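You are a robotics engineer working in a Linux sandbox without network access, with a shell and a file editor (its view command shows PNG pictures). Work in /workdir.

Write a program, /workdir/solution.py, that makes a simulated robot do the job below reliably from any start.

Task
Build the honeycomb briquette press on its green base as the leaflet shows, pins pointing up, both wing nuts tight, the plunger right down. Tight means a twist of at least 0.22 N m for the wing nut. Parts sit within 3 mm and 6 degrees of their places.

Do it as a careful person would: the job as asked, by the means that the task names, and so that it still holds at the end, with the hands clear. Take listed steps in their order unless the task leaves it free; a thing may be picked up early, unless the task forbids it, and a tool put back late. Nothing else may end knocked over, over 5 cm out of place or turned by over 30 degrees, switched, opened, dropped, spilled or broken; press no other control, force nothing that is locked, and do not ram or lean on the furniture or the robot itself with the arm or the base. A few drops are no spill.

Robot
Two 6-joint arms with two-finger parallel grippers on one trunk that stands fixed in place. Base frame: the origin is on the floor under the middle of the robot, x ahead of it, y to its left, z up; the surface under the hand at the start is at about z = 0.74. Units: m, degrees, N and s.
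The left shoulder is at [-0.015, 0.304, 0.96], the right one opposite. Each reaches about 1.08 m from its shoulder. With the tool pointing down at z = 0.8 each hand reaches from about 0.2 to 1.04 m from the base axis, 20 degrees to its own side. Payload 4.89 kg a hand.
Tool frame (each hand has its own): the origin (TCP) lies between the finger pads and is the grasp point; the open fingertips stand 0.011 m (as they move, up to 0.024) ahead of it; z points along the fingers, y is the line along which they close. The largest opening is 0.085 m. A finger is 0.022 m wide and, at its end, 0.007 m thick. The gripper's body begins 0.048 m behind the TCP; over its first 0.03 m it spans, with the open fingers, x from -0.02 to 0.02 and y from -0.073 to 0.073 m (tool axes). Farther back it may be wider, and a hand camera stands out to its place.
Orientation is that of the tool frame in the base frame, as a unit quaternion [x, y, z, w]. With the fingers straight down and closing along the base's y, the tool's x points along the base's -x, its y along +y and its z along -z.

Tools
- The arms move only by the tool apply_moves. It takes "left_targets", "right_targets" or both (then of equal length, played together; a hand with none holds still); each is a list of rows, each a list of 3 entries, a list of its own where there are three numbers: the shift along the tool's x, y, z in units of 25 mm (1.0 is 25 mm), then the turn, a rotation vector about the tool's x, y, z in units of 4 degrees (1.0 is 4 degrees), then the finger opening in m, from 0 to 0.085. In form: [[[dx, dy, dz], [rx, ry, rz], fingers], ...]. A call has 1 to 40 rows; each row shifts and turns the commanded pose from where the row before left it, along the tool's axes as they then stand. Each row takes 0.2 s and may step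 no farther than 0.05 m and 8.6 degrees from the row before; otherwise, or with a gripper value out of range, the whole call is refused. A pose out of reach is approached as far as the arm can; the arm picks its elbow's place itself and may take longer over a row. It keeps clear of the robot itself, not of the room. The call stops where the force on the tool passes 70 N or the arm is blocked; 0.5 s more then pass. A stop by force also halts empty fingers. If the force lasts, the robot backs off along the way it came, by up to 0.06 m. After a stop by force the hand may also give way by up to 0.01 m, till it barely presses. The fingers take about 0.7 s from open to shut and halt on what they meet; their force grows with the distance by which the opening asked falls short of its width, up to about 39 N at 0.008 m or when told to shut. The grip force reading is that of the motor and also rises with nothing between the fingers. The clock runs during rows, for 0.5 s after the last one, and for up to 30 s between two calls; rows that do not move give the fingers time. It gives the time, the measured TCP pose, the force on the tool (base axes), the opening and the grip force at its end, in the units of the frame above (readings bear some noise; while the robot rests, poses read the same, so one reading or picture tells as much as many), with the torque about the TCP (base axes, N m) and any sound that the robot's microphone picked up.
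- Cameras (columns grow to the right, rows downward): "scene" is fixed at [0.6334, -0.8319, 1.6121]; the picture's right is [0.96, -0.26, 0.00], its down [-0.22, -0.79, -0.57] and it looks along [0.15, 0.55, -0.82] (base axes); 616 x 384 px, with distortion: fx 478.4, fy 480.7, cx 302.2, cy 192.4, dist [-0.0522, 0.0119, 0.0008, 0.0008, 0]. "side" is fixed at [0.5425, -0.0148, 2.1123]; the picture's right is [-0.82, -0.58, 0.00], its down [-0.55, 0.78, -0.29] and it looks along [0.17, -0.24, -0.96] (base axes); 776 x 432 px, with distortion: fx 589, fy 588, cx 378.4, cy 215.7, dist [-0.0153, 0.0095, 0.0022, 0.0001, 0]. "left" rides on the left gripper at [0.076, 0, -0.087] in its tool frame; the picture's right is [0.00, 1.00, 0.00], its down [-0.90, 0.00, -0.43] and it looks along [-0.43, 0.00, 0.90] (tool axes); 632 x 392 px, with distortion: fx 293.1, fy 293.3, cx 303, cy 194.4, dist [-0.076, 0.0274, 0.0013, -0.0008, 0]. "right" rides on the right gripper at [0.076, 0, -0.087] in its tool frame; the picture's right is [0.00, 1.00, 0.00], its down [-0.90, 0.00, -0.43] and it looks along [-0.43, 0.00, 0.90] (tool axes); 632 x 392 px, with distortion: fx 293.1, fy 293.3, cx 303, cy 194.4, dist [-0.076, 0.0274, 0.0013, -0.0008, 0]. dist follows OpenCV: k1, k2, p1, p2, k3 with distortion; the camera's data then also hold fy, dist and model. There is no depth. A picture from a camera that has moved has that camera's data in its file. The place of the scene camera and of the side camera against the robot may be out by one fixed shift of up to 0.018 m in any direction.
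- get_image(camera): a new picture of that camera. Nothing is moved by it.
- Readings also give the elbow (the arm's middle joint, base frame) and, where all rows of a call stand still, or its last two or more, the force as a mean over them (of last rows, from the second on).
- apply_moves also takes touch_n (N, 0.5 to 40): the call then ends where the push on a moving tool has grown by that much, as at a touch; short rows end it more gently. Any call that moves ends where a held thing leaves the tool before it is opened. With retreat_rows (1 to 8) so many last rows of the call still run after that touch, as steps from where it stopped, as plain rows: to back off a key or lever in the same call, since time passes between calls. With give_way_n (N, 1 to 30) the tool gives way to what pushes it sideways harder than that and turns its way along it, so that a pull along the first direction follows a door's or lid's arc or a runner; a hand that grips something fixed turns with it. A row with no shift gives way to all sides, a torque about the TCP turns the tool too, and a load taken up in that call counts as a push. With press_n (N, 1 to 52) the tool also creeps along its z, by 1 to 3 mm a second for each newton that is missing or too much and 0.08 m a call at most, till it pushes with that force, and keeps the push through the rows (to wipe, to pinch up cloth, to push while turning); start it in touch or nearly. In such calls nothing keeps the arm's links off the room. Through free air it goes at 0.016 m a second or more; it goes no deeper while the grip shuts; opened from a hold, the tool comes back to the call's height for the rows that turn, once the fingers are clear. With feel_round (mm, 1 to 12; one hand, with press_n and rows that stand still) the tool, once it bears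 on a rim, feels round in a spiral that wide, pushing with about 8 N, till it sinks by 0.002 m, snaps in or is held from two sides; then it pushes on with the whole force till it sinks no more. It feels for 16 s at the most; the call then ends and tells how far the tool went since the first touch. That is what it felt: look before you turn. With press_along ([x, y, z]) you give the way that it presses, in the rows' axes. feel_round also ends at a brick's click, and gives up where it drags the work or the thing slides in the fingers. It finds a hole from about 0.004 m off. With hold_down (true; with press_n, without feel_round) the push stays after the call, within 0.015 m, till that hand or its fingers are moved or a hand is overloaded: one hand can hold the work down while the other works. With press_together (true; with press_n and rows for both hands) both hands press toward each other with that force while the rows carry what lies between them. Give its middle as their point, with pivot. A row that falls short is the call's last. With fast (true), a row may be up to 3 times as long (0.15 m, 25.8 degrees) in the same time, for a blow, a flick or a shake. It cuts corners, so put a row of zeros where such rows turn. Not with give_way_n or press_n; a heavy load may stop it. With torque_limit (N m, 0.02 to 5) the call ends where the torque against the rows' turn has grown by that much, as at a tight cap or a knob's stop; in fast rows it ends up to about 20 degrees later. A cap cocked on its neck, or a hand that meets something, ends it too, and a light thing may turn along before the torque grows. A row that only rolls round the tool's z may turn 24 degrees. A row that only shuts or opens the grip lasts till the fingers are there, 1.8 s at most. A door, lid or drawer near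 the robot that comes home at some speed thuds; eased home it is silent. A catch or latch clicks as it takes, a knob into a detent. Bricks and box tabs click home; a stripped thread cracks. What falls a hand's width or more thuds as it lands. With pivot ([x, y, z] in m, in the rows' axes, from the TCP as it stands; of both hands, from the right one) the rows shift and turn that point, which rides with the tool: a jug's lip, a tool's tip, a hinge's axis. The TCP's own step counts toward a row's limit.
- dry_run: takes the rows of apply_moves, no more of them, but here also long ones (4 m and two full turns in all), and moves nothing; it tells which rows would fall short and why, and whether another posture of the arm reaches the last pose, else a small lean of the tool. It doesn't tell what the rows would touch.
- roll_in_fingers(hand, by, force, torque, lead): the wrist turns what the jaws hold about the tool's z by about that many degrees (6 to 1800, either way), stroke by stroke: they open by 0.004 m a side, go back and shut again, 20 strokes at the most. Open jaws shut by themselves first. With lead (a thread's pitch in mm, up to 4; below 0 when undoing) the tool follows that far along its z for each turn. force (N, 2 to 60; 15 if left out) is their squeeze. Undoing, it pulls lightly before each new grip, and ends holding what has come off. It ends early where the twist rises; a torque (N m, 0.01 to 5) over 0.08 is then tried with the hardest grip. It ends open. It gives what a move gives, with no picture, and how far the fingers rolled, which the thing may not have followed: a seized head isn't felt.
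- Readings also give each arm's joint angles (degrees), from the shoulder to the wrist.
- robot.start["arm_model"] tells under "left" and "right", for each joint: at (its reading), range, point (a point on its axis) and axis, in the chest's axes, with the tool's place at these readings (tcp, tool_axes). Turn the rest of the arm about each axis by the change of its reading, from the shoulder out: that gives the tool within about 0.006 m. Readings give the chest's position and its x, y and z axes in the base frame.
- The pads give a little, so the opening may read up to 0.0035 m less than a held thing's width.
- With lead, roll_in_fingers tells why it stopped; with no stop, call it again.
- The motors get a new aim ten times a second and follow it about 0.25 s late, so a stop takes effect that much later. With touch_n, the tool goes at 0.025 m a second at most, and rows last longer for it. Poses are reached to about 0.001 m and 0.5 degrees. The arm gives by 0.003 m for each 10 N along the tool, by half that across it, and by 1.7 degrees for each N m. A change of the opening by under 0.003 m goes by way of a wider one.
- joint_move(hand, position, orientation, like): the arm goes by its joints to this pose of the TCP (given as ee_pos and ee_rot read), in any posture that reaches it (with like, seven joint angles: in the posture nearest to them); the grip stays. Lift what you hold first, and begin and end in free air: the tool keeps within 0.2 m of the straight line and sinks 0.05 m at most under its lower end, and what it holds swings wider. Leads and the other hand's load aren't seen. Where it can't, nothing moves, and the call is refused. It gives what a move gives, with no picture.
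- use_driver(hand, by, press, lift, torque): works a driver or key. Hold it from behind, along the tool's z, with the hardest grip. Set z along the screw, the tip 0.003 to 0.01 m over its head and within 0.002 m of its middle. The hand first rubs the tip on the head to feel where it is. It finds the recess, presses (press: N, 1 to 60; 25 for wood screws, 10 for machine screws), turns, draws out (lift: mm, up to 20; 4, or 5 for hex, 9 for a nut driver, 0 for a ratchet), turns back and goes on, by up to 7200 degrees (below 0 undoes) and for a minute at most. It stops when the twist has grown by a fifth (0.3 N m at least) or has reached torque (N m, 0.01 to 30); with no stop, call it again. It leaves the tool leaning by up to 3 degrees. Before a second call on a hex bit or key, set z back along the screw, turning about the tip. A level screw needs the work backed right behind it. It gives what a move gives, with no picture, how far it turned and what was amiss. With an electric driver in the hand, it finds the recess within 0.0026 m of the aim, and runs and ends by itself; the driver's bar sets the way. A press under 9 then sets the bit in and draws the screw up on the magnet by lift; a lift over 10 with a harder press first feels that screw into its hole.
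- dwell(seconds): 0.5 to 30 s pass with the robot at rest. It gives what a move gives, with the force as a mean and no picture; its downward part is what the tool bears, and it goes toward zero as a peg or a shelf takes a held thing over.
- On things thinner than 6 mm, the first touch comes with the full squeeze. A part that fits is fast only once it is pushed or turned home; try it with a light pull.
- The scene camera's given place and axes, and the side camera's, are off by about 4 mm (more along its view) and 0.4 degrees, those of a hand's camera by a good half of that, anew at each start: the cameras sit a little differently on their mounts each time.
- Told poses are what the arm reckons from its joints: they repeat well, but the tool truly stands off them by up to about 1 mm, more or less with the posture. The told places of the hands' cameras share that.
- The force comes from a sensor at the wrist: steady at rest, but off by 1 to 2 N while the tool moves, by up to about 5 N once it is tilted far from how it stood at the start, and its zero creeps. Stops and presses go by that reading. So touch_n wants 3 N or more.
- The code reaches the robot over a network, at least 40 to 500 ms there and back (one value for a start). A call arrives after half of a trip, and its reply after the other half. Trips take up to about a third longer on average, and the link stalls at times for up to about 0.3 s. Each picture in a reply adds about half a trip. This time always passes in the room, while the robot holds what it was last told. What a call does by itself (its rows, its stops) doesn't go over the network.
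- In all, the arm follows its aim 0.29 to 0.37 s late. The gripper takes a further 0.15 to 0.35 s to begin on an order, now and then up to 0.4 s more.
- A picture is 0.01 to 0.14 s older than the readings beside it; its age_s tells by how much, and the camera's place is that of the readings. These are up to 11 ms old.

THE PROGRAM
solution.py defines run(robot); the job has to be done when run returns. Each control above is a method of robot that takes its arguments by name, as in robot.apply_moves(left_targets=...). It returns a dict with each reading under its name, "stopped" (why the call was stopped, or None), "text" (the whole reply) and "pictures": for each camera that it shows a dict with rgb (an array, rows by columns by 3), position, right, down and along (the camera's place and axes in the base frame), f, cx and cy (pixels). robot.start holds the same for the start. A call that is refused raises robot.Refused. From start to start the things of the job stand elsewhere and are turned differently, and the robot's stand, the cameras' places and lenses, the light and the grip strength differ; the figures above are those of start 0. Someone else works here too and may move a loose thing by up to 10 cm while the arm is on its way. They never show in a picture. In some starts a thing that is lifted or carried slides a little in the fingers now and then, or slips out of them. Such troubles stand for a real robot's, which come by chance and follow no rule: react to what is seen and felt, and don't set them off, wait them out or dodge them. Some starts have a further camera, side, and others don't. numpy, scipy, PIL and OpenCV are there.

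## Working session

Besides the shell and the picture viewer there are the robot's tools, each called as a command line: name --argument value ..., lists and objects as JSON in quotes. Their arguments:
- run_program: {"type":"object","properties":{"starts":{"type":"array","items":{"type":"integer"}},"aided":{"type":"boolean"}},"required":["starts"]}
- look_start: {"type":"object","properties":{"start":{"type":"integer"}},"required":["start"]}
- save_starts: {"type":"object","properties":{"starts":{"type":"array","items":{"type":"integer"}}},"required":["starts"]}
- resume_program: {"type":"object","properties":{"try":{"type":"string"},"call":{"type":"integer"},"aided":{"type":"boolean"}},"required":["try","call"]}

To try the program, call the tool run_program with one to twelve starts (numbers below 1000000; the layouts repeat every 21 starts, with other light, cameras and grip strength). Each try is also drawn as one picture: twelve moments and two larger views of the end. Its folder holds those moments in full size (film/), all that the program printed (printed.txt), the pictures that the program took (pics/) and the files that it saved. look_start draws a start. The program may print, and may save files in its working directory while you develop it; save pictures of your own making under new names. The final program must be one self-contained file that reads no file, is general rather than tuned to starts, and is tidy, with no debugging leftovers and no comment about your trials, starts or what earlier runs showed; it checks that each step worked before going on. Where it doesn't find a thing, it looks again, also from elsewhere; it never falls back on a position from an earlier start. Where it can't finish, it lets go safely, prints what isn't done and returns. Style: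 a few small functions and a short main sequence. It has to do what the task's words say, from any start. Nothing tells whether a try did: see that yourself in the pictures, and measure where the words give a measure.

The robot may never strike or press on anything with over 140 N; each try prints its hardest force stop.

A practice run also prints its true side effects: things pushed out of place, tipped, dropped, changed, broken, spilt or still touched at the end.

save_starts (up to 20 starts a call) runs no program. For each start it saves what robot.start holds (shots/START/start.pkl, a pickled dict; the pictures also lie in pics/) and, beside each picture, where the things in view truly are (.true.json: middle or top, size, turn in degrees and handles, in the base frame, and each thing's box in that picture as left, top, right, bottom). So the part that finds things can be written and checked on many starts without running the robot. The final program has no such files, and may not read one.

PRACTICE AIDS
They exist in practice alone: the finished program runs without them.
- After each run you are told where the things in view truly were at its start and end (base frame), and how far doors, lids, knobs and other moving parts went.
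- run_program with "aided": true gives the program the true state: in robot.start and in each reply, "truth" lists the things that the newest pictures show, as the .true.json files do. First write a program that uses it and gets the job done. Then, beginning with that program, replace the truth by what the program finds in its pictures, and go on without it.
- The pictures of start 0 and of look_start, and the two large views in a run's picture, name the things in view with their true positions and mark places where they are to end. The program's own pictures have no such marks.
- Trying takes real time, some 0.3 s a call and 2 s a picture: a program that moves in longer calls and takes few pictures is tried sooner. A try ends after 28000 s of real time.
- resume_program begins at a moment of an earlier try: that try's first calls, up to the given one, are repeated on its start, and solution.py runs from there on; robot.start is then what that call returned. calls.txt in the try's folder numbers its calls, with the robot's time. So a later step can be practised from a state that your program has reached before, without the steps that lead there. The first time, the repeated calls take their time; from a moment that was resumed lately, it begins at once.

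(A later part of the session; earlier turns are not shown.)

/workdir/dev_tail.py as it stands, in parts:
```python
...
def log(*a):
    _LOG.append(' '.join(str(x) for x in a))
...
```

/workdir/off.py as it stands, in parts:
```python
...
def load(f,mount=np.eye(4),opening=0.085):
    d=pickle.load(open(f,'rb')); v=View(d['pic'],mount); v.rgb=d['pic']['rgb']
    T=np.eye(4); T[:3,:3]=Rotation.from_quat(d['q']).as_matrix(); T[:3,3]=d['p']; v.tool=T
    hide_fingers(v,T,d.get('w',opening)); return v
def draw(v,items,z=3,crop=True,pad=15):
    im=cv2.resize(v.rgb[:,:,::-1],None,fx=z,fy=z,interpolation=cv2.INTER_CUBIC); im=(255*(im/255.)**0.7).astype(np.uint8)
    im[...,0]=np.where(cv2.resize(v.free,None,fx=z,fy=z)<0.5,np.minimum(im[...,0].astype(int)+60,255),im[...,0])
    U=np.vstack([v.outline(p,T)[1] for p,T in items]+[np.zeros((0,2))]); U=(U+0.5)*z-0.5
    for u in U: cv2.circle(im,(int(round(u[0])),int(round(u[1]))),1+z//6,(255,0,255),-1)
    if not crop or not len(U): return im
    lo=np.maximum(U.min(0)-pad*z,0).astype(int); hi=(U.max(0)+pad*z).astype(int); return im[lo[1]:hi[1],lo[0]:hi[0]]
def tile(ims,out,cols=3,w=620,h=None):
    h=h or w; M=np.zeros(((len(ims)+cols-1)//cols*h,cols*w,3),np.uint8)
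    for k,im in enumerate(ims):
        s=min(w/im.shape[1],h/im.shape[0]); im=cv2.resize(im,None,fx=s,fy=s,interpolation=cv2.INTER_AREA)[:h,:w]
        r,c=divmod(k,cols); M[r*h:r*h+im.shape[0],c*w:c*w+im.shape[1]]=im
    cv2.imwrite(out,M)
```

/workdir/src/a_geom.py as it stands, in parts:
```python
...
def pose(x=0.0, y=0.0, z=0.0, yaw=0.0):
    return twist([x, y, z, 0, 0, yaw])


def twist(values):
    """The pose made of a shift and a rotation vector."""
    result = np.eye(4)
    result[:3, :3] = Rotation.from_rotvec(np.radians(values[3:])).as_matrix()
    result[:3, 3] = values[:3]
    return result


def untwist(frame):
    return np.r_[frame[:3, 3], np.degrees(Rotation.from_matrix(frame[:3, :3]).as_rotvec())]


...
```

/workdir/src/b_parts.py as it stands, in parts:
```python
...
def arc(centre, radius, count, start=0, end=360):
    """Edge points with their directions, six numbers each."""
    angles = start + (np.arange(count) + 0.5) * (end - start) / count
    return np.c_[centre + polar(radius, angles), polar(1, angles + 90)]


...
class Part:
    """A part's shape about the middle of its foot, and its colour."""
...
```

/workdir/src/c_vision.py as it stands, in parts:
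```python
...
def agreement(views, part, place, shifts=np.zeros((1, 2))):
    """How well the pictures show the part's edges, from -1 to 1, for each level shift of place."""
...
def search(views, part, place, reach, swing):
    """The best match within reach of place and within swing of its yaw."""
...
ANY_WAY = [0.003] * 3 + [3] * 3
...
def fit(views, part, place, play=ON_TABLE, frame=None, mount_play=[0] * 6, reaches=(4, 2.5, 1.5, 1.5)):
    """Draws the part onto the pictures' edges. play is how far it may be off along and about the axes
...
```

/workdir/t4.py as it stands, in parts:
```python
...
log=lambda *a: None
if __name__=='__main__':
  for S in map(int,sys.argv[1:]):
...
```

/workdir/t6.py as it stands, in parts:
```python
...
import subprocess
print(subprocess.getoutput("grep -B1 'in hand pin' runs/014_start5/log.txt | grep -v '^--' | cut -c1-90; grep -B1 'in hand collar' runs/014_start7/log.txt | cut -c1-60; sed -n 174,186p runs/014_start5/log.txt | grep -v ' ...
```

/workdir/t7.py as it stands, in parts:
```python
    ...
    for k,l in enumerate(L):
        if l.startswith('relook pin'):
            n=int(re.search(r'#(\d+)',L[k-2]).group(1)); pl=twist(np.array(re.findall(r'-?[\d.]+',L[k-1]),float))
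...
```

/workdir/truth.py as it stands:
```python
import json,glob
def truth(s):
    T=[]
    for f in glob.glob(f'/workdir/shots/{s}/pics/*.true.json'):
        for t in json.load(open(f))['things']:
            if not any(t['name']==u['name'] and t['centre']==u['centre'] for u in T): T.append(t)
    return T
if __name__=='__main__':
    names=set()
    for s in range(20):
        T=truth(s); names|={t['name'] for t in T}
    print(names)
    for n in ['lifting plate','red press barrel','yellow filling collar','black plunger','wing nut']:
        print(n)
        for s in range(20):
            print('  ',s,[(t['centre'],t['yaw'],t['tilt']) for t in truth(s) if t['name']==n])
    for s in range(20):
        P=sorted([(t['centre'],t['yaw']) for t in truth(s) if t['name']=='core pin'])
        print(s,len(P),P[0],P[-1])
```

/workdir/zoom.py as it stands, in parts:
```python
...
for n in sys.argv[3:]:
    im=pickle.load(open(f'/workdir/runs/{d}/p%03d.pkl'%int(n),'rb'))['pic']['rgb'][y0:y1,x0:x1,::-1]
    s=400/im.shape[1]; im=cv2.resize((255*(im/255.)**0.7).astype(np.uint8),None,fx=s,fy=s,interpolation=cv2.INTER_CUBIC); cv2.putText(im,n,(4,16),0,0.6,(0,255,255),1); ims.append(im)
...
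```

```bash
cd /workdir && cat > t8.py <<'E'
from off import *
import re,sys
def cases(d,what):
    L=open(f'runs/{d}/log.txt').read().split('\n'); out=[]
    for k,l in enumerate(L):
        if l.startswith(what):
            j=k
            while 'picture' not in L[j]: j-=1
            f=f'runs/{d}/p%03d.pkl'%int(re.search(r'#(\d+)',L[j]).group(1)); v=load(f,pickle.load(open(f,'rb'))['mount'])
            if 'hand' in what: pl=v.tool@twist(np.array(eval(l.split('grip')[1])))
            else:
                while not L[j].startswith('take'): j-=1
                pl=twist(np.array(re.findall(r'-?[\d.]+(?:e-?\d+)?',L[j].split(']')[0]),float))
            out.append((v,pl))
    return out
if __name__=='__main__':
    ims=[]
    for d,ks in (('015_start2',(0,2)),('015_start3',(0,3)),('015_start13',(0,2))):
        for k in ks:
            v,pl=cases(d,'relook pin')[k]; ims.append(draw(v,[(PIN,pl)],z=4,pad=22))
    for d,ks in (('015_start2',(0,2)),('015_start3',(0,3)),('015_start13',(0,2))):
        for k in ks:
            v,pl=cases(d,'in hand pin')[k]; ims.append(draw(v,[(replace(PIN,sunk=0),pl)],z=4,pad=22))
    tile(ims,'v/a.png',6,290,560)
E
python3 t8.py
```

```text
(no output)
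```

View /workdir/v/a.png

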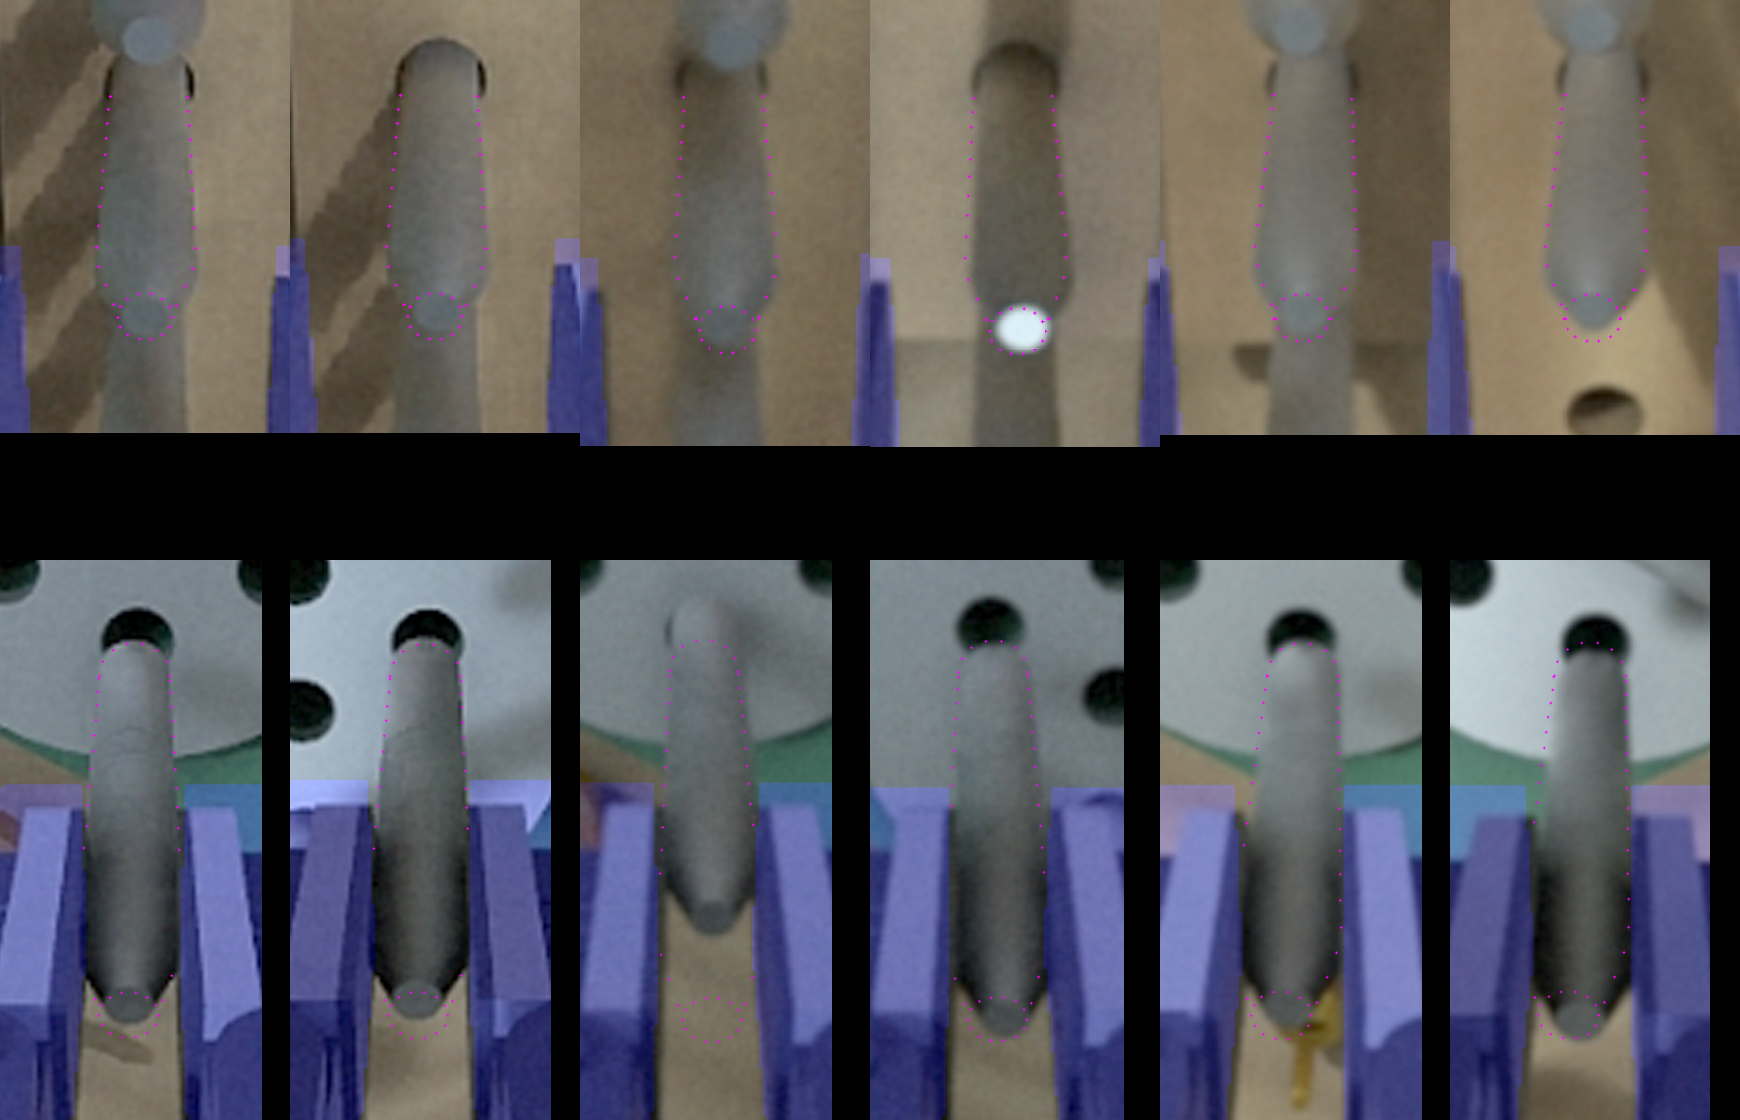

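```bash
cd /workdir && cat > t9.py <<'E'
from t8 import *
def mk(r,L,sunk=0.02): return Part("pin", np.vstack([arc([0, 0, 0.086], r, 14), arc([0, 0, 0], 0.006, 14)]), 0, rest=0.006, sunk=sunk, rods=[([0, 0, 0], [0, 0, 0.086-L], 0.006, 0.006), ([0, 0, 0.086-L], [0, 0, 0.086], 0.006, r)])
# lying pins of start 3, from the truth
fs=sorted(glob.glob('runs/015_start3/p*.pkl'))[-8:]; V=[load(f,pickle.load(open(f,'rb'))['mount']) for f in fs]
ims=[]
P=mk(0.0024,0.012)
best=None
for yaw in range(0,360,3):
    T=pose(0.87,-0.443,0.746,yaw)@twist([0,0,0,0,90,0])@pose(z=-0.043); a=agreement(V,P,T)[0]
    if best is None or a>best[0]: best=(a,T)
T=fit(V,P,best[1],ANY_WAY); print(best[0],agreement(V,P,T),untwist(T))
for r in (0.002,0.0024,0.0028):
    print(r,[round(agreement(V,mk(r,L),fit(V,mk(r,L),T,ANY_WAY))[0],3) for L in (0.008,0.010,0.012,0.014,0.016)])
C=[c for d in ('2','4','8','9','13') for c in cases('015_start'+d,'relook pin')]
for r in (0.002,0.0022,0.0024,0.0026,0.003):
    print(r,[round(np.mean([agreement([v],mk(r,L),fit([v],mk(r,L),pl,[.002,.002,0,0,0,0]))[0] for v,pl in C]),3) for L in (0.008,0.010,0.012,0.014,0.016)])
tile([draw(v,[(P,T)],z=8,pad=8) for v in V[2:6]],'v/a.png',4,450)
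E
python3 t9.py
```

```text
0.5556916434467817 [0.5464] [  0.876   -0.4012   0.741   73.9724  66.7122 -73.3719]
0.002 [np.float64(0.515), np.float64(0.511), np.float64(0.515), np.float64(0.513), np.float64(0.514)]
0.0024 [np.float64(0.523), np.float64(0.523), np.float64(0.525), np.float64(0.523), np.float64(0.523)]
0.0028 [np.float64(0.528), np.float64(0.529), np.float64(0.528), np.float64(0.544), np.float64(0.534)]
0.002 [np.float64(0.475), np.float64(0.467), np.float64(0.458), np.float64(0.443), np.float64(0.435)]
0.0022 [np.float64(0.493), np.float64(0.482), np.float64(0.474), np.float64(0.458), np.float64(0.452)]
0.0024 [np.float64(0.497), np.float64(0.487), np.float64(0.477), np.float64(0.46), np.float64(0.456)]
0.0026 [np.float64(0.494), np.float64(0.484), np.float64(0.473), np.float64(0.456), np.float64(0.45)]
0.003 [np.float64(0.465), np.float64(0.456), np.float64(0.447), np.float64(0.436), np.float64(0.428)]
```

View /workdir/v/a.png

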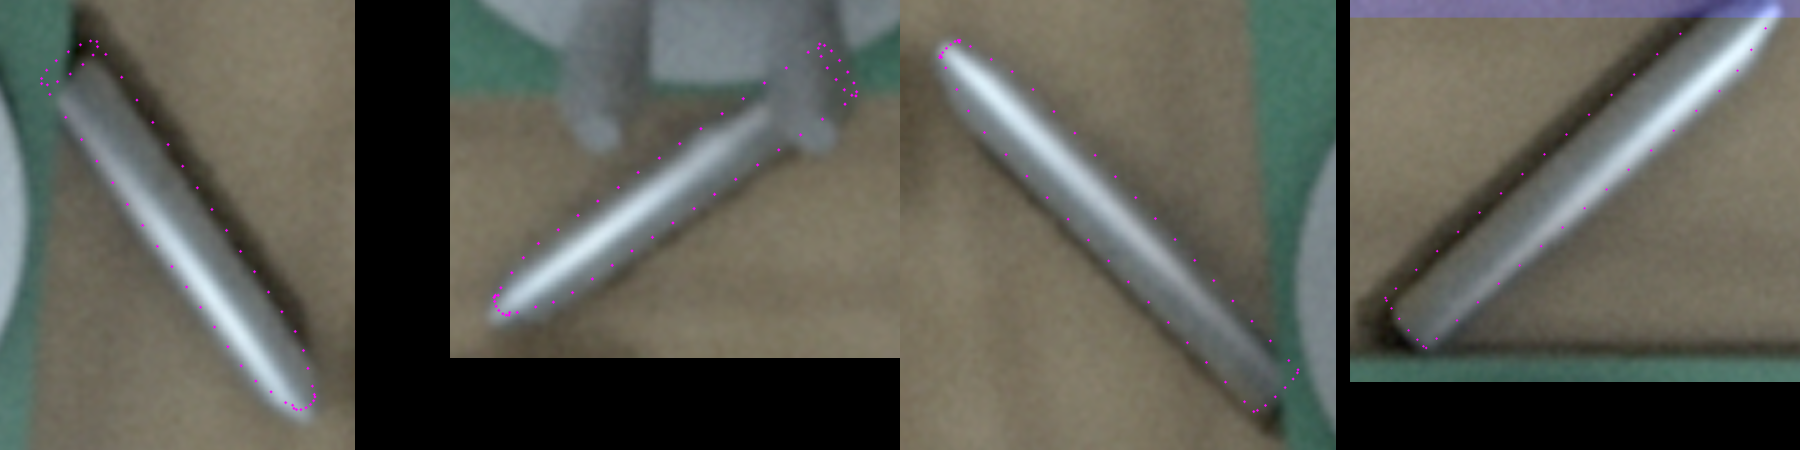

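```bash
cd /workdir && ls && wc -l src/*.py && cat src/a_geom.py src/b_parts.py src/c_vision.py
```

```text
__pycache__
base0.npy
cal0.npy
dev_tail.py
lay.pkl
lay.py
lib0.py
m1.py
m2.py
m3.py
m4.py
m5.py
mk.sh
mont.py
o1.txt
o2.txt
off.py
pics
runs
shots
show.py
solution.py
src
src_v1
src_v2
start0
sv.py
t1.py
t2.py
t3.py
t4.py
t5.py
t6.py
t7.py
t8.py
t9.py
truth.py
v
vis0.py
x1.py
x2.py
x3.py
x4.py
zoom.py
   79 src/a_geom.py
  117 src/b_parts.py
  217 src/c_vision.py
  126 src/d_hand.py
  138 src/e_bench.py
  192 src/f_grip.py
  111 src/g_job.py
  980 total
"""Builds the honeycomb briquette press with the right arm and its hand camera.

Every part has a wire model. It is found by colour, matched by its edges, looked at
again just before it is gripped, measured in the hand, set down by touch and checked.
Poses are 4 x 4 matrices in the robot's base frame; lengths are in m, angles in degrees.
"""
from dataclasses import dataclass, field, replace
from functools import cached_property

import cv2
import numpy as np
from scipy.ndimage import map_coordinates, maximum_filter
from scipy.spatial import cKDTree
from scipy.spatial.transform import Rotation


class Trouble(Exception):
    """A step did not work."""


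# ---------------------------------------------------------------- geometry

def pose(x=0.0, y=0.0, z=0.0, yaw=0.0):
    return twist([x, y, z, 0, 0, yaw])


def twist(values):
    """The pose made of a shift and a rotation vector."""
    result = np.eye(4)
    result[:3, :3] = Rotation.from_rotvec(np.radians(values[3:])).as_matrix()
    result[:3, 3] = values[:3]
    return result


def untwist(frame):
    return np.r_[frame[:3, 3], np.degrees(Rotation.from_matrix(frame[:3, :3]).as_rotvec())]


def inverse(frame):
    return np.linalg.inv(frame)


def apply(frame, points):
    return np.asarray(points) @ frame[:3, :3].T + frame[:3, 3]


def raised(frame, height):
    return pose(z=height) @ frame


def heading(vector):
    return np.degrees(np.arctan2(vector[1], vector[0]))


def yaw_of(frame):
    return heading(frame[:3, 0])


def tilt_of(frame):
    return np.degrees(np.arccos(np.clip(frame[2, 2], -1, 1)))


def wrap(angle, period=360):
    return (angle + period / 2) % period - period / 2


def unit(vectors):
    return vectors / (np.linalg.norm(vectors, axis=-1, keepdims=True) + 1e-12)


def polar(radius, angle, z=0.0):
    angle = np.radians(angle)
    return np.stack(np.broadcast_arrays(radius * np.cos(angle), radius * np.sin(angle), z), -1)


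def apart(first, second):
    """Level distance between two poses."""
    return np.linalg.norm(first[:2, 3] - second[:2, 3])


# ---------------------------------------------------------------- the parts

def arc(centre, radius, count, start=0, end=360):
    """Edge points with their directions, six numbers each."""
    angles = start + (np.arange(count) + 0.5) * (end - start) / count
    return np.c_[centre + polar(radius, angles), polar(1, angles + 90)]


def line(start, end, count):
    start, end = np.array(start, float), np.array(end, float)
    share = (np.arange(count)[:, None] + 0.5) / count
    return np.c_[start + share * (end - start), np.tile(unit(end - start), (count, 1))]


def both_ends(*edges):
    """The edges together with their copy half a turn round."""
    edges = np.vstack(edges)
    return np.vstack([edges, edges * [-1, -1, 1, -1, -1, 1]])


def thinned(points):
    return points[np.unique(np.round(points / 0.003), axis=0, return_index=True)[1]]


def dotted(edges):
    return thinned(np.vstack([edges[:, :3] + along * edges[:, 3:] for along in (0, -0.002, 0.002, -0.004, 0.004)]))


def honeycomb(radius, z):
    return np.vstack([arc(hole + [0, 0, z], radius, 12) for hole in HOLES])


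def ears(z, hole):
    return both_ends(arc([STUD, 0, z], hole, 14), arc([0.087, 0, z], 0.016, 10, -90, 90),
                     *[line([0.054, y, z], [0.087, y, z], 6) for y in (-0.016, 0.016)])


def wings():
    corners = [(0.0055, 0.011), (0.0111, 0.0237), (0.0177, 0.0237), (0.0188, 0.0135)]
    return both_ends(*[line([a[0], y, a[1]], [b[0], y, b[1]], 3)
                       for a, b in zip(corners, corners[1:]) for y in (-0.0019, 0.0019)],
                     *[line([x, -0.0015, z], [x, 0.0015, z], 3) for x, z in corners[1:]])


@dataclass
class Part:
    """A part's shape about the middle of its foot, and its colour."""
    name: str
    edges: np.ndarray
    period: float                               # it looks the same after this turn; 0 if round
    colour: tuple = ()                          # ranges of log(R/G) and log(G/B)
    patch: tuple = ()                           # radii with and without that colour, and their height
    rods: list = field(default_factory=list)    # round bodies: both ends, the radius at each
    rest: float = 0.0                           # height of the foot above the table, as laid out
    sunk: float = 0.0                           # so much of it may be hidden in a hole while it stands

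    def outline(self, eye):
        """The edges that can be seen from eye, the flanks of the round bodies among them."""
        edges = [self.edges]
        for start, end, first, last in self.rods:
            start, end = np.array(start), np.array(end)
            axis = unit(end - start)
            toward = eye - start - (eye - start) @ axis * axis
            sine = min(first / (np.linalg.norm(toward) + 1e-9), 1.0)
            for side in (-1, 1):
                out = unit(toward) * sine + side * np.cross(axis, unit(toward)) * np.sqrt(1 - sine ** 2)
                edges.append(line(start + first * out, end + last * out, 2 + int((end - start) @ axis / 0.006)))
        edges = np.vstack(edges)
        rays = edges[:, None, :3] + unit(eye - edges[:, None, :3]) * np.arange(0.003, 0.16, 0.004)[:, None]
        for start, end, first, last in self.rods:
            span = np.subtract(end, start)
            share = (rays - start) @ span / (span @ span)
            off = np.linalg.norm(rays - start - share[..., None] * span, axis=-1)
            seen = ~((share > 0) & (share < 1) & (off < 0.93 * (first + share * (last - first)))).any(1)
            edges, rays = edges[seen], rays[seen]
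        return edges

    @cached_property
    def surface(self):
        """Points all along the part's edges and flanks."""
        return dotted(np.vstack([self.outline(eye) for eye in polar(0.3, np.arange(0, 360, 72), 0.3)]))

    @cached_property
    def solid(self):
        """The same, with the faces within its edges filled in."""
        rim = dotted(self.edges)
        return thinned(np.vstack([self.surface] + [rim * [share, share, 1] for share in np.linspace(1, 0, 30)]))


STUD = 0.088                                    # the studs' distance from the middle of the base
HOLES = np.vstack([[0, 0, 0], polar(0.028, np.arange(0, 360, 60))])
BASE_HEIGHT = 0.022
RACK_PITCH = 0.032
GREY = ((-0.3, 0.07), (-0.25, 0.08))
YELLOW = ((-0.05, 0.5), (0.6, 4))

BASE = Part("base", np.vstack([honeycomb(0.0065, 0), both_ends(
    line([-0.1, 0.057, 0], [0.1, 0.057, 0], 16), line([0.107, -0.05, 0], [0.107, 0.05, 0], 8))]),
    180, ((-2, -0.25), (0, 0.5)), (0.045, 0.125, 0),
    [([x, 0, 0], [x, 0, 0.024], 0.004, 0.004) for x in (-STUD, STUD)], BASE_HEIGHT)
PLATE = Part("lifting plate", np.vstack([honeycomb(0.007, 0.006), ears(0.006, 0.005), both_ends(
    arc([0, 0, 0.006], 0.052, 20, 22, 158))]), 180, GREY, (0.043, 0.064, 0.006), rest=0.014)
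PIN = Part("pin", np.vstack([arc([0, 0, 0.086], 0.003, 14), arc([0, 0, 0], 0.006, 14)]), 0, rest=0.006, sunk=0.02,
           rods=[([0, 0, 0], [0, 0, 0.074], 0.006, 0.006), ([0, 0, 0.074], [0, 0, 0.086], 0.006, 0.003)])
BARREL = Part("barrel", np.vstack([arc([0, 0, 0.07], 0.048, 40), arc([0, 0, 0.07], 0.045, 40), ears(0.005, 0.0048)]),
              180, ((0.35, 3), (-0.3, 0.6)), (0.04, 0.075, 0.06), [([0, 0, 0.005], [0, 0, 0.069], 0.048, 0.048)])
NUT = Part("wing nut", np.vstack([wings(), both_ends(
    arc([0, 0, 0.011], 0.0043, 8, 0, 180), arc([0, 0, 0.011], 0.009, 8, 25, 155), arc([0, 0, 0], 0.009, 12, 20, 160))]),
    180, YELLOW, (0.006, 0.028, 0.009), [([0, 0, 0], [0, 0, 0.011], 0.009, 0.009)])
COLLAR = Part("collar", np.vstack([arc([0, 0, 0.034], 0.062, 60), arc([0, 0, 0.012], 0.045, 30)]),
              0, YELLOW, (0.055, 0.078, 0.026))
PLUNGER = Part("plunger", np.vstack([honeycomb(0.0072, 0.006), arc([0, 0, 0.006], 0.044, 36)]),
               180, GREY, (0.039, 0.056, 0.006),
               [([0, -0.05, 0.132], [0, 0.05, 0.132], 0.011, 0.011)]
               + [([0, y, 0.006], [0, y, 0.122], 0.003, 0.003) for y in (-0.037, 0.037)])


# ---------------------------------------------------------------- seeing

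def sample(image, pixels, method=cv2.INTER_LINEAR):
    """The image at a two-dimensional array of pixel places; zero outside."""
    return cv2.remap(image, pixels.astype(np.float32), None, method)


class View:
    """A picture with its camera. mount corrects the told place of the camera."""

    def __init__(self, picture, mount=np.eye(4)):
        self.told = np.eye(4)
        self.told[:3] = np.array([picture[key] for key in ("right", "down", "along", "position")]).T
        self.mount = mount
        self.focal = np.array([picture["f"], picture.get("fy", picture["f"])])
        self.middle = np.array([picture["cx"], picture["cy"]])
        self.lens = picture.get("dist", [0] * 5)
        rgb = picture["rgb"].astype(np.float32)
        self.light = cv2.GaussianBlur((rgb / 255) ** 2, (0, 0), 0.7)
        logs = np.log(cv2.GaussianBlur(rgb, (0, 0), 0.9) + 4)
        self.tint = -np.diff(logs, axis=2)
        across, down = (cv2.Sobel(logs, cv2.CV_32F, *order, scale=1 / 8) for order in ((1, 0), (0, 1)))
        doubled = np.dstack([(across ** 2 - down ** 2).sum(2), (2 * across * down).sum(2)])
        self.grain = cv2.GaussianBlur(doubled / ((across ** 2 + down ** 2).sum(2)[..., None] + 0.003), (0, 0), 0.8)
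        self.free = np.pad(np.ones(np.subtract(rgb.shape[:2], 8), np.float32), 4)

    @property
    def camera(self):
        return self.told @ self.mount

    def project(self, points, camera=None):
        local = apply(inverse(self.camera if camera is None else camera), points)
        x, y = np.moveaxis(np.clip(local[..., :2] / np.maximum(local[..., 2:], 1e-3), -2, 2), -1, 0)
        k1, k2, p1, p2 = self.lens[:4]
        square = x * x + y * y
        gain = 1 + k1 * square + k2 * square ** 2 + 2 * p1 * y + 2 * p2 * x
        return np.stack([x * gain + p2 * square, y * gain + p1 * square], -1) * self.focal + self.middle

    def hide(self, corners):
        """Leaves out what a convex body covers."""
        cv2.fillConvexPoly(self.free, cv2.convexHull(self.project(corners).round().astype(np.int32)), 0)
        self.grain *= self.free[..., None]

    def matches(self, colour):
        """How well each pixel has the colour, from 0 to 1."""
        low, high = np.array(colour, np.float32).T
        return np.clip(np.minimum(self.tint - low, high - self.tint).min(2) / 0.08 + 0.5, 0, 1) * self.free

    def outline(self, part, place):
        """The part's edges in sight: their points on the part, their pixels and their normals there."""
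        edges = part.outline(apply(inverse(place), self.camera[:3, 3]))
        edges = edges[edges[:, 2] >= part.sunk * (tilt_of(place) < 15)]
        pixels = self.project(apply(place, edges[:, :3]))
        along = unit(self.project(apply(place, edges[:, :3] + 1e-4 * edges[:, 3:])) - pixels)
        seen = sample(self.free, pixels[None])[0] > 0.99
        return edges[seen, :3], pixels[seen], along[seen, ::-1] * [1, -1]

    def nearest_edges(self, pixels, normals, reach):
        """The picture's edges next to these pixels, along the normals, and a weight for each."""
        steps = np.arange(-reach - 1, reach + 1.01, 0.25)
        profile = sample(self.light, pixels[:, None] + steps[:, None] * normals[:, None], cv2.INTER_CUBIC)
        slope = np.linalg.norm((profile[:, 4:] - profile[:, :-4]) / (profile.mean(1, keepdims=True) + 0.004), axis=2)
        before, here, after, steps = slope[:, :-2], slope[:, 1:-1], slope[:, 2:], steps[3:-3]
        peaks = np.sqrt(here) * (here >= before) * (here > after) * np.exp(-0.5 * (steps / reach) ** 2)
        best = np.arange(len(pixels)), peaks.argmax(1)
        fine = (before - after)[best] / np.minimum((before - 2 * here + after)[best], -1e-6) / 8
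        weight = np.clip(here[best] / 0.25, 0, 1) ** 2 * (peaks[best] > 0)
        return pixels + normals * (steps[best[1]] + np.clip(fine, -0.25, 0.25))[:, None], weight


def agreement(views, part, place, shifts=np.zeros((1, 2))):
    """How well the pictures show the part's edges, from -1 to 1, for each level shift of place."""
    total, count = np.zeros(len(shifts)), 0
    for view in views:
        points, pixels, normals = view.outline(part, place)
        if len(points):
            flow = [view.project(apply(place, points) + step) - pixels for step in 0.001 * np.eye(3)[:2]]
            grain = sample(view.grain, pixels + np.tensordot(shifts / 0.001, flow, 1))
            doubled = np.c_[normals[:, 0] ** 2 - normals[:, 1] ** 2, 2 * normals.prod(1)]
            total += grain.reshape(len(shifts), -1) @ doubled.ravel()
            count += len(points)
    return total / max(count, len(part.edges) * (0.3 + 0.2 * len(views)))


def square_grid(reach, step):
    steps = np.arange(-round(reach / step), round(reach / step) + 1) * step
    return np.stack(np.meshgrid(steps, steps), -1)


def search(views, part, place, reach, swing):
    """The best match within reach of place and within swing of its yaw."""
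    shifts = square_grid(reach, 0.0015).reshape(-1, 2)
    step = min(0.2 / np.linalg.norm(part.edges[:, :2], axis=1).max(), 10)
    turns = np.linspace(-swing, swing, 2 * int(swing / step + 0.5) + 1) if part.period else [0]
    scores = np.array([agreement(views, part, place @ pose(yaw=turn), shifts) for turn in turns])
    turn, shift = np.unravel_index(scores.argmax(), scores.shape)
    return pose(*shifts[shift]) @ place @ pose(yaw=turns[turn])


ON_TABLE = [0.01, 0.01, 0, 0, 0, 5]
ANY_WAY = [0.003] * 3 + [3] * 3
MOUNT_PLAY = [0.003] * 3 + [0.4] * 3


def fit(views, part, place, play=ON_TABLE, frame=None, mount_play=[0] * 6, reaches=(4, 2.5, 1.5, 1.5)):
    """Draws the part onto the pictures' edges. play is how far it may be off along and about the axes
    of frame (level ones if left out); with mount_play, the camera's mount is corrected along with it."""
    frame = pose(*apply(place, part.surface.mean(0))) if frame is None else frame
    scale, mount = np.r_[play, mount_play], views[0].mount
    basis = np.diag(scale)[scale > 0]
    state = np.zeros(len(basis))

    def unpack(state):
        change = state @ basis
        return frame @ twist(change[:6]) @ inverse(frame) @ place, mount @ twist(change[6:])

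    def misses(state, found):
        where, mounted = unpack(state)
        return np.concatenate([((view.project(apply(where, points), view.told @ mounted) - edges) * normals).sum(1)
                               for view, points, normals, edges, _ in found])

    for reach in reaches:
        outlines = [(view, *view.outline(part, unpack(state)[0])) for view in views]
        found = [(view, points, normals, *view.nearest_edges(pixels, normals, reach))
                 for view, points, pixels, normals in outlines if len(points)]
        if not found:
            break
        miss = misses(state, found)
        slopes = np.array([(misses(state + 0.01 * e, found) - miss) / 0.01 for e in np.eye(len(state))]).T
        step = 0 * state
        for _ in range(8):
            weight = np.concatenate([item[-1] for item in found]) / (1 + ((miss + slopes @ step) * 4 / reach) ** 2)
            step = -np.linalg.solve(slopes.T * weight @ slopes + np.eye(len(state)), slopes.T * weight @ miss + state)
        state = state + step
        for view in views:
            view.mount = unpack(state)[1]
    return unpack(state)[0]


def true_mount(views, base):
    """Corrects the camera's mount in views of the base from all sides, and gives the base's pose."""
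    def match(shift):
        for view in views:
            view.mount = pose(*shift)
        place = search(views, BASE, base, 0.009, 0)
        return agreement(views, BASE, place)[0], place
    base = pose(*base[:3, 3], np.median([yaw_of(fit([view], BASE, search([view], BASE, base, 0.02, 6)))
                                         for view in views]))
    _, base = match(max(square_grid(0.012, 0.002).reshape(-1, 2), key=lambda shift: match(shift)[0]))
    return fit(views, BASE, base, mount_play=MOUNT_PLAY, reaches=(4, 4, 2.5, 1.5, 1.5))


def colour_map(views, part, place, reach):
    """Cells around place and how much the pictures have a patch of the part's colour and size there."""
    inner, outer, height = part.patch
    cells = square_grid(reach + outer, 0.003) + place[:2, 3]
    points = np.dstack([cells, np.full(cells.shape[:2], place[2, 3] + height)])
    pixels = [view.project(points) for view in views]
    colour = sum(sample(view.matches(part.colour), at) for view, at in zip(views, pixels))
    colour /= sum(sample(view.free, at) for view, at in zip(views, pixels)) + 0.5
    radii = np.linalg.norm(square_grid(outer + 0.003, 0.003), axis=2)
    inside, outside = (abs(radii - radius) < 0.003 for radius in (inner, outer))
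    scores = cv2.filter2D(colour, -1, inside / inside.sum() - outside / outside.sum())
    return cells, scores * (np.linalg.norm(cells - place[:2, 3], axis=2) <= reach)


def edge_map(views, part, place, reach):
    """The same for a round part without a colour of its own, by its edges alone."""
    shifts = square_grid(0.02, 0.002)
    scores = np.block([[agreement(views, part, pose(*tile) @ place, shifts.reshape(-1, 2)).reshape(shifts.shape[:2])
                        for tile in row] for row in square_grid(reach, 0.042)])
    return square_grid((len(scores) - 1) * 0.001, 0.002) + place[:2, 3], scores


def find(views, part, place, reach, count=3):
    """Upright parts within reach of place, at its height: (score, pose), the best first."""
    cells, scores = (colour_map if part.colour else edge_map)(views, part, place, reach)
    tops = (scores == maximum_filter(scores, 9)) & (scores > 0.1)
    results = []
    for k in np.argsort(-scores[tops])[:count]:
        spot = pose(*cells[tops][k], place[2, 3])
        spot = fit(views, part, search(views, part, spot, 0.009 if part.colour else 0.002, part.period / 2))
        colour = colour_map(views, part, spot, 0.001)[1].max() if part.colour else scores[tops][k]
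        results.append(((agreement(views, part, spot)[0] + colour) / 2, spot))
    results.sort(key=lambda result: -result[0])
    return [result for k, result in enumerate(results)
            if all(apart(result[1], other[1]) > 0.012 for other in results[:k])]


def find_rack(views, place, reach):
    """The row of pins that fits the pictures best: (score, poses from one end to the other)."""
    cells, scores = edge_map(views, PIN, place, reach)
    rows, columns = np.indices(scores.shape)
    grid, scores, best = np.dstack([columns, rows]), np.clip(scores, 0, 0.4).astype(np.float32), (0, [])
    for yaw in np.arange(0, 180, 0.75):
        slots = polar(RACK_PITCH * np.arange(-3, 4), yaw)[:, :2]
        total = np.mean([sample(scores, grid + slot / 0.002) for slot in slots], axis=0)
        if total.max() > best[0]:
            middle = cells.reshape(-1, 2)[total.argmax()]
            best = total.max(), [pose(*(middle + slot), place[2, 3], yaw) for slot in slots]
    return best


def fingertip(opening):
    """How far the fingertips stand ahead of the TCP."""
    return np.sqrt(0.0575 ** 2 - (opening / 2 - 0.0057) ** 2) - 0.0335


def hide_fingers(view, tool, opening):
    tip = fingertip(opening) + 0.0005
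    for side in (-1, 1):
        for sections in (((tip, 0.012, 0.009), (tip - 0.007, 0.012, 0.015), (tip - 0.042, 0.013, 0.016)),
                         ((tip - 0.04, 0.015, 0.016), (tip - 0.046, 0.02, 0.03), (-0.07, 0.02, 0.065))):
            view.hide(apply(tool, [[x, side * (opening / 2 + y), z] for z, half, thick in sections
                                   for x in (-half, half) for y in (0.0003, thick)]))
```

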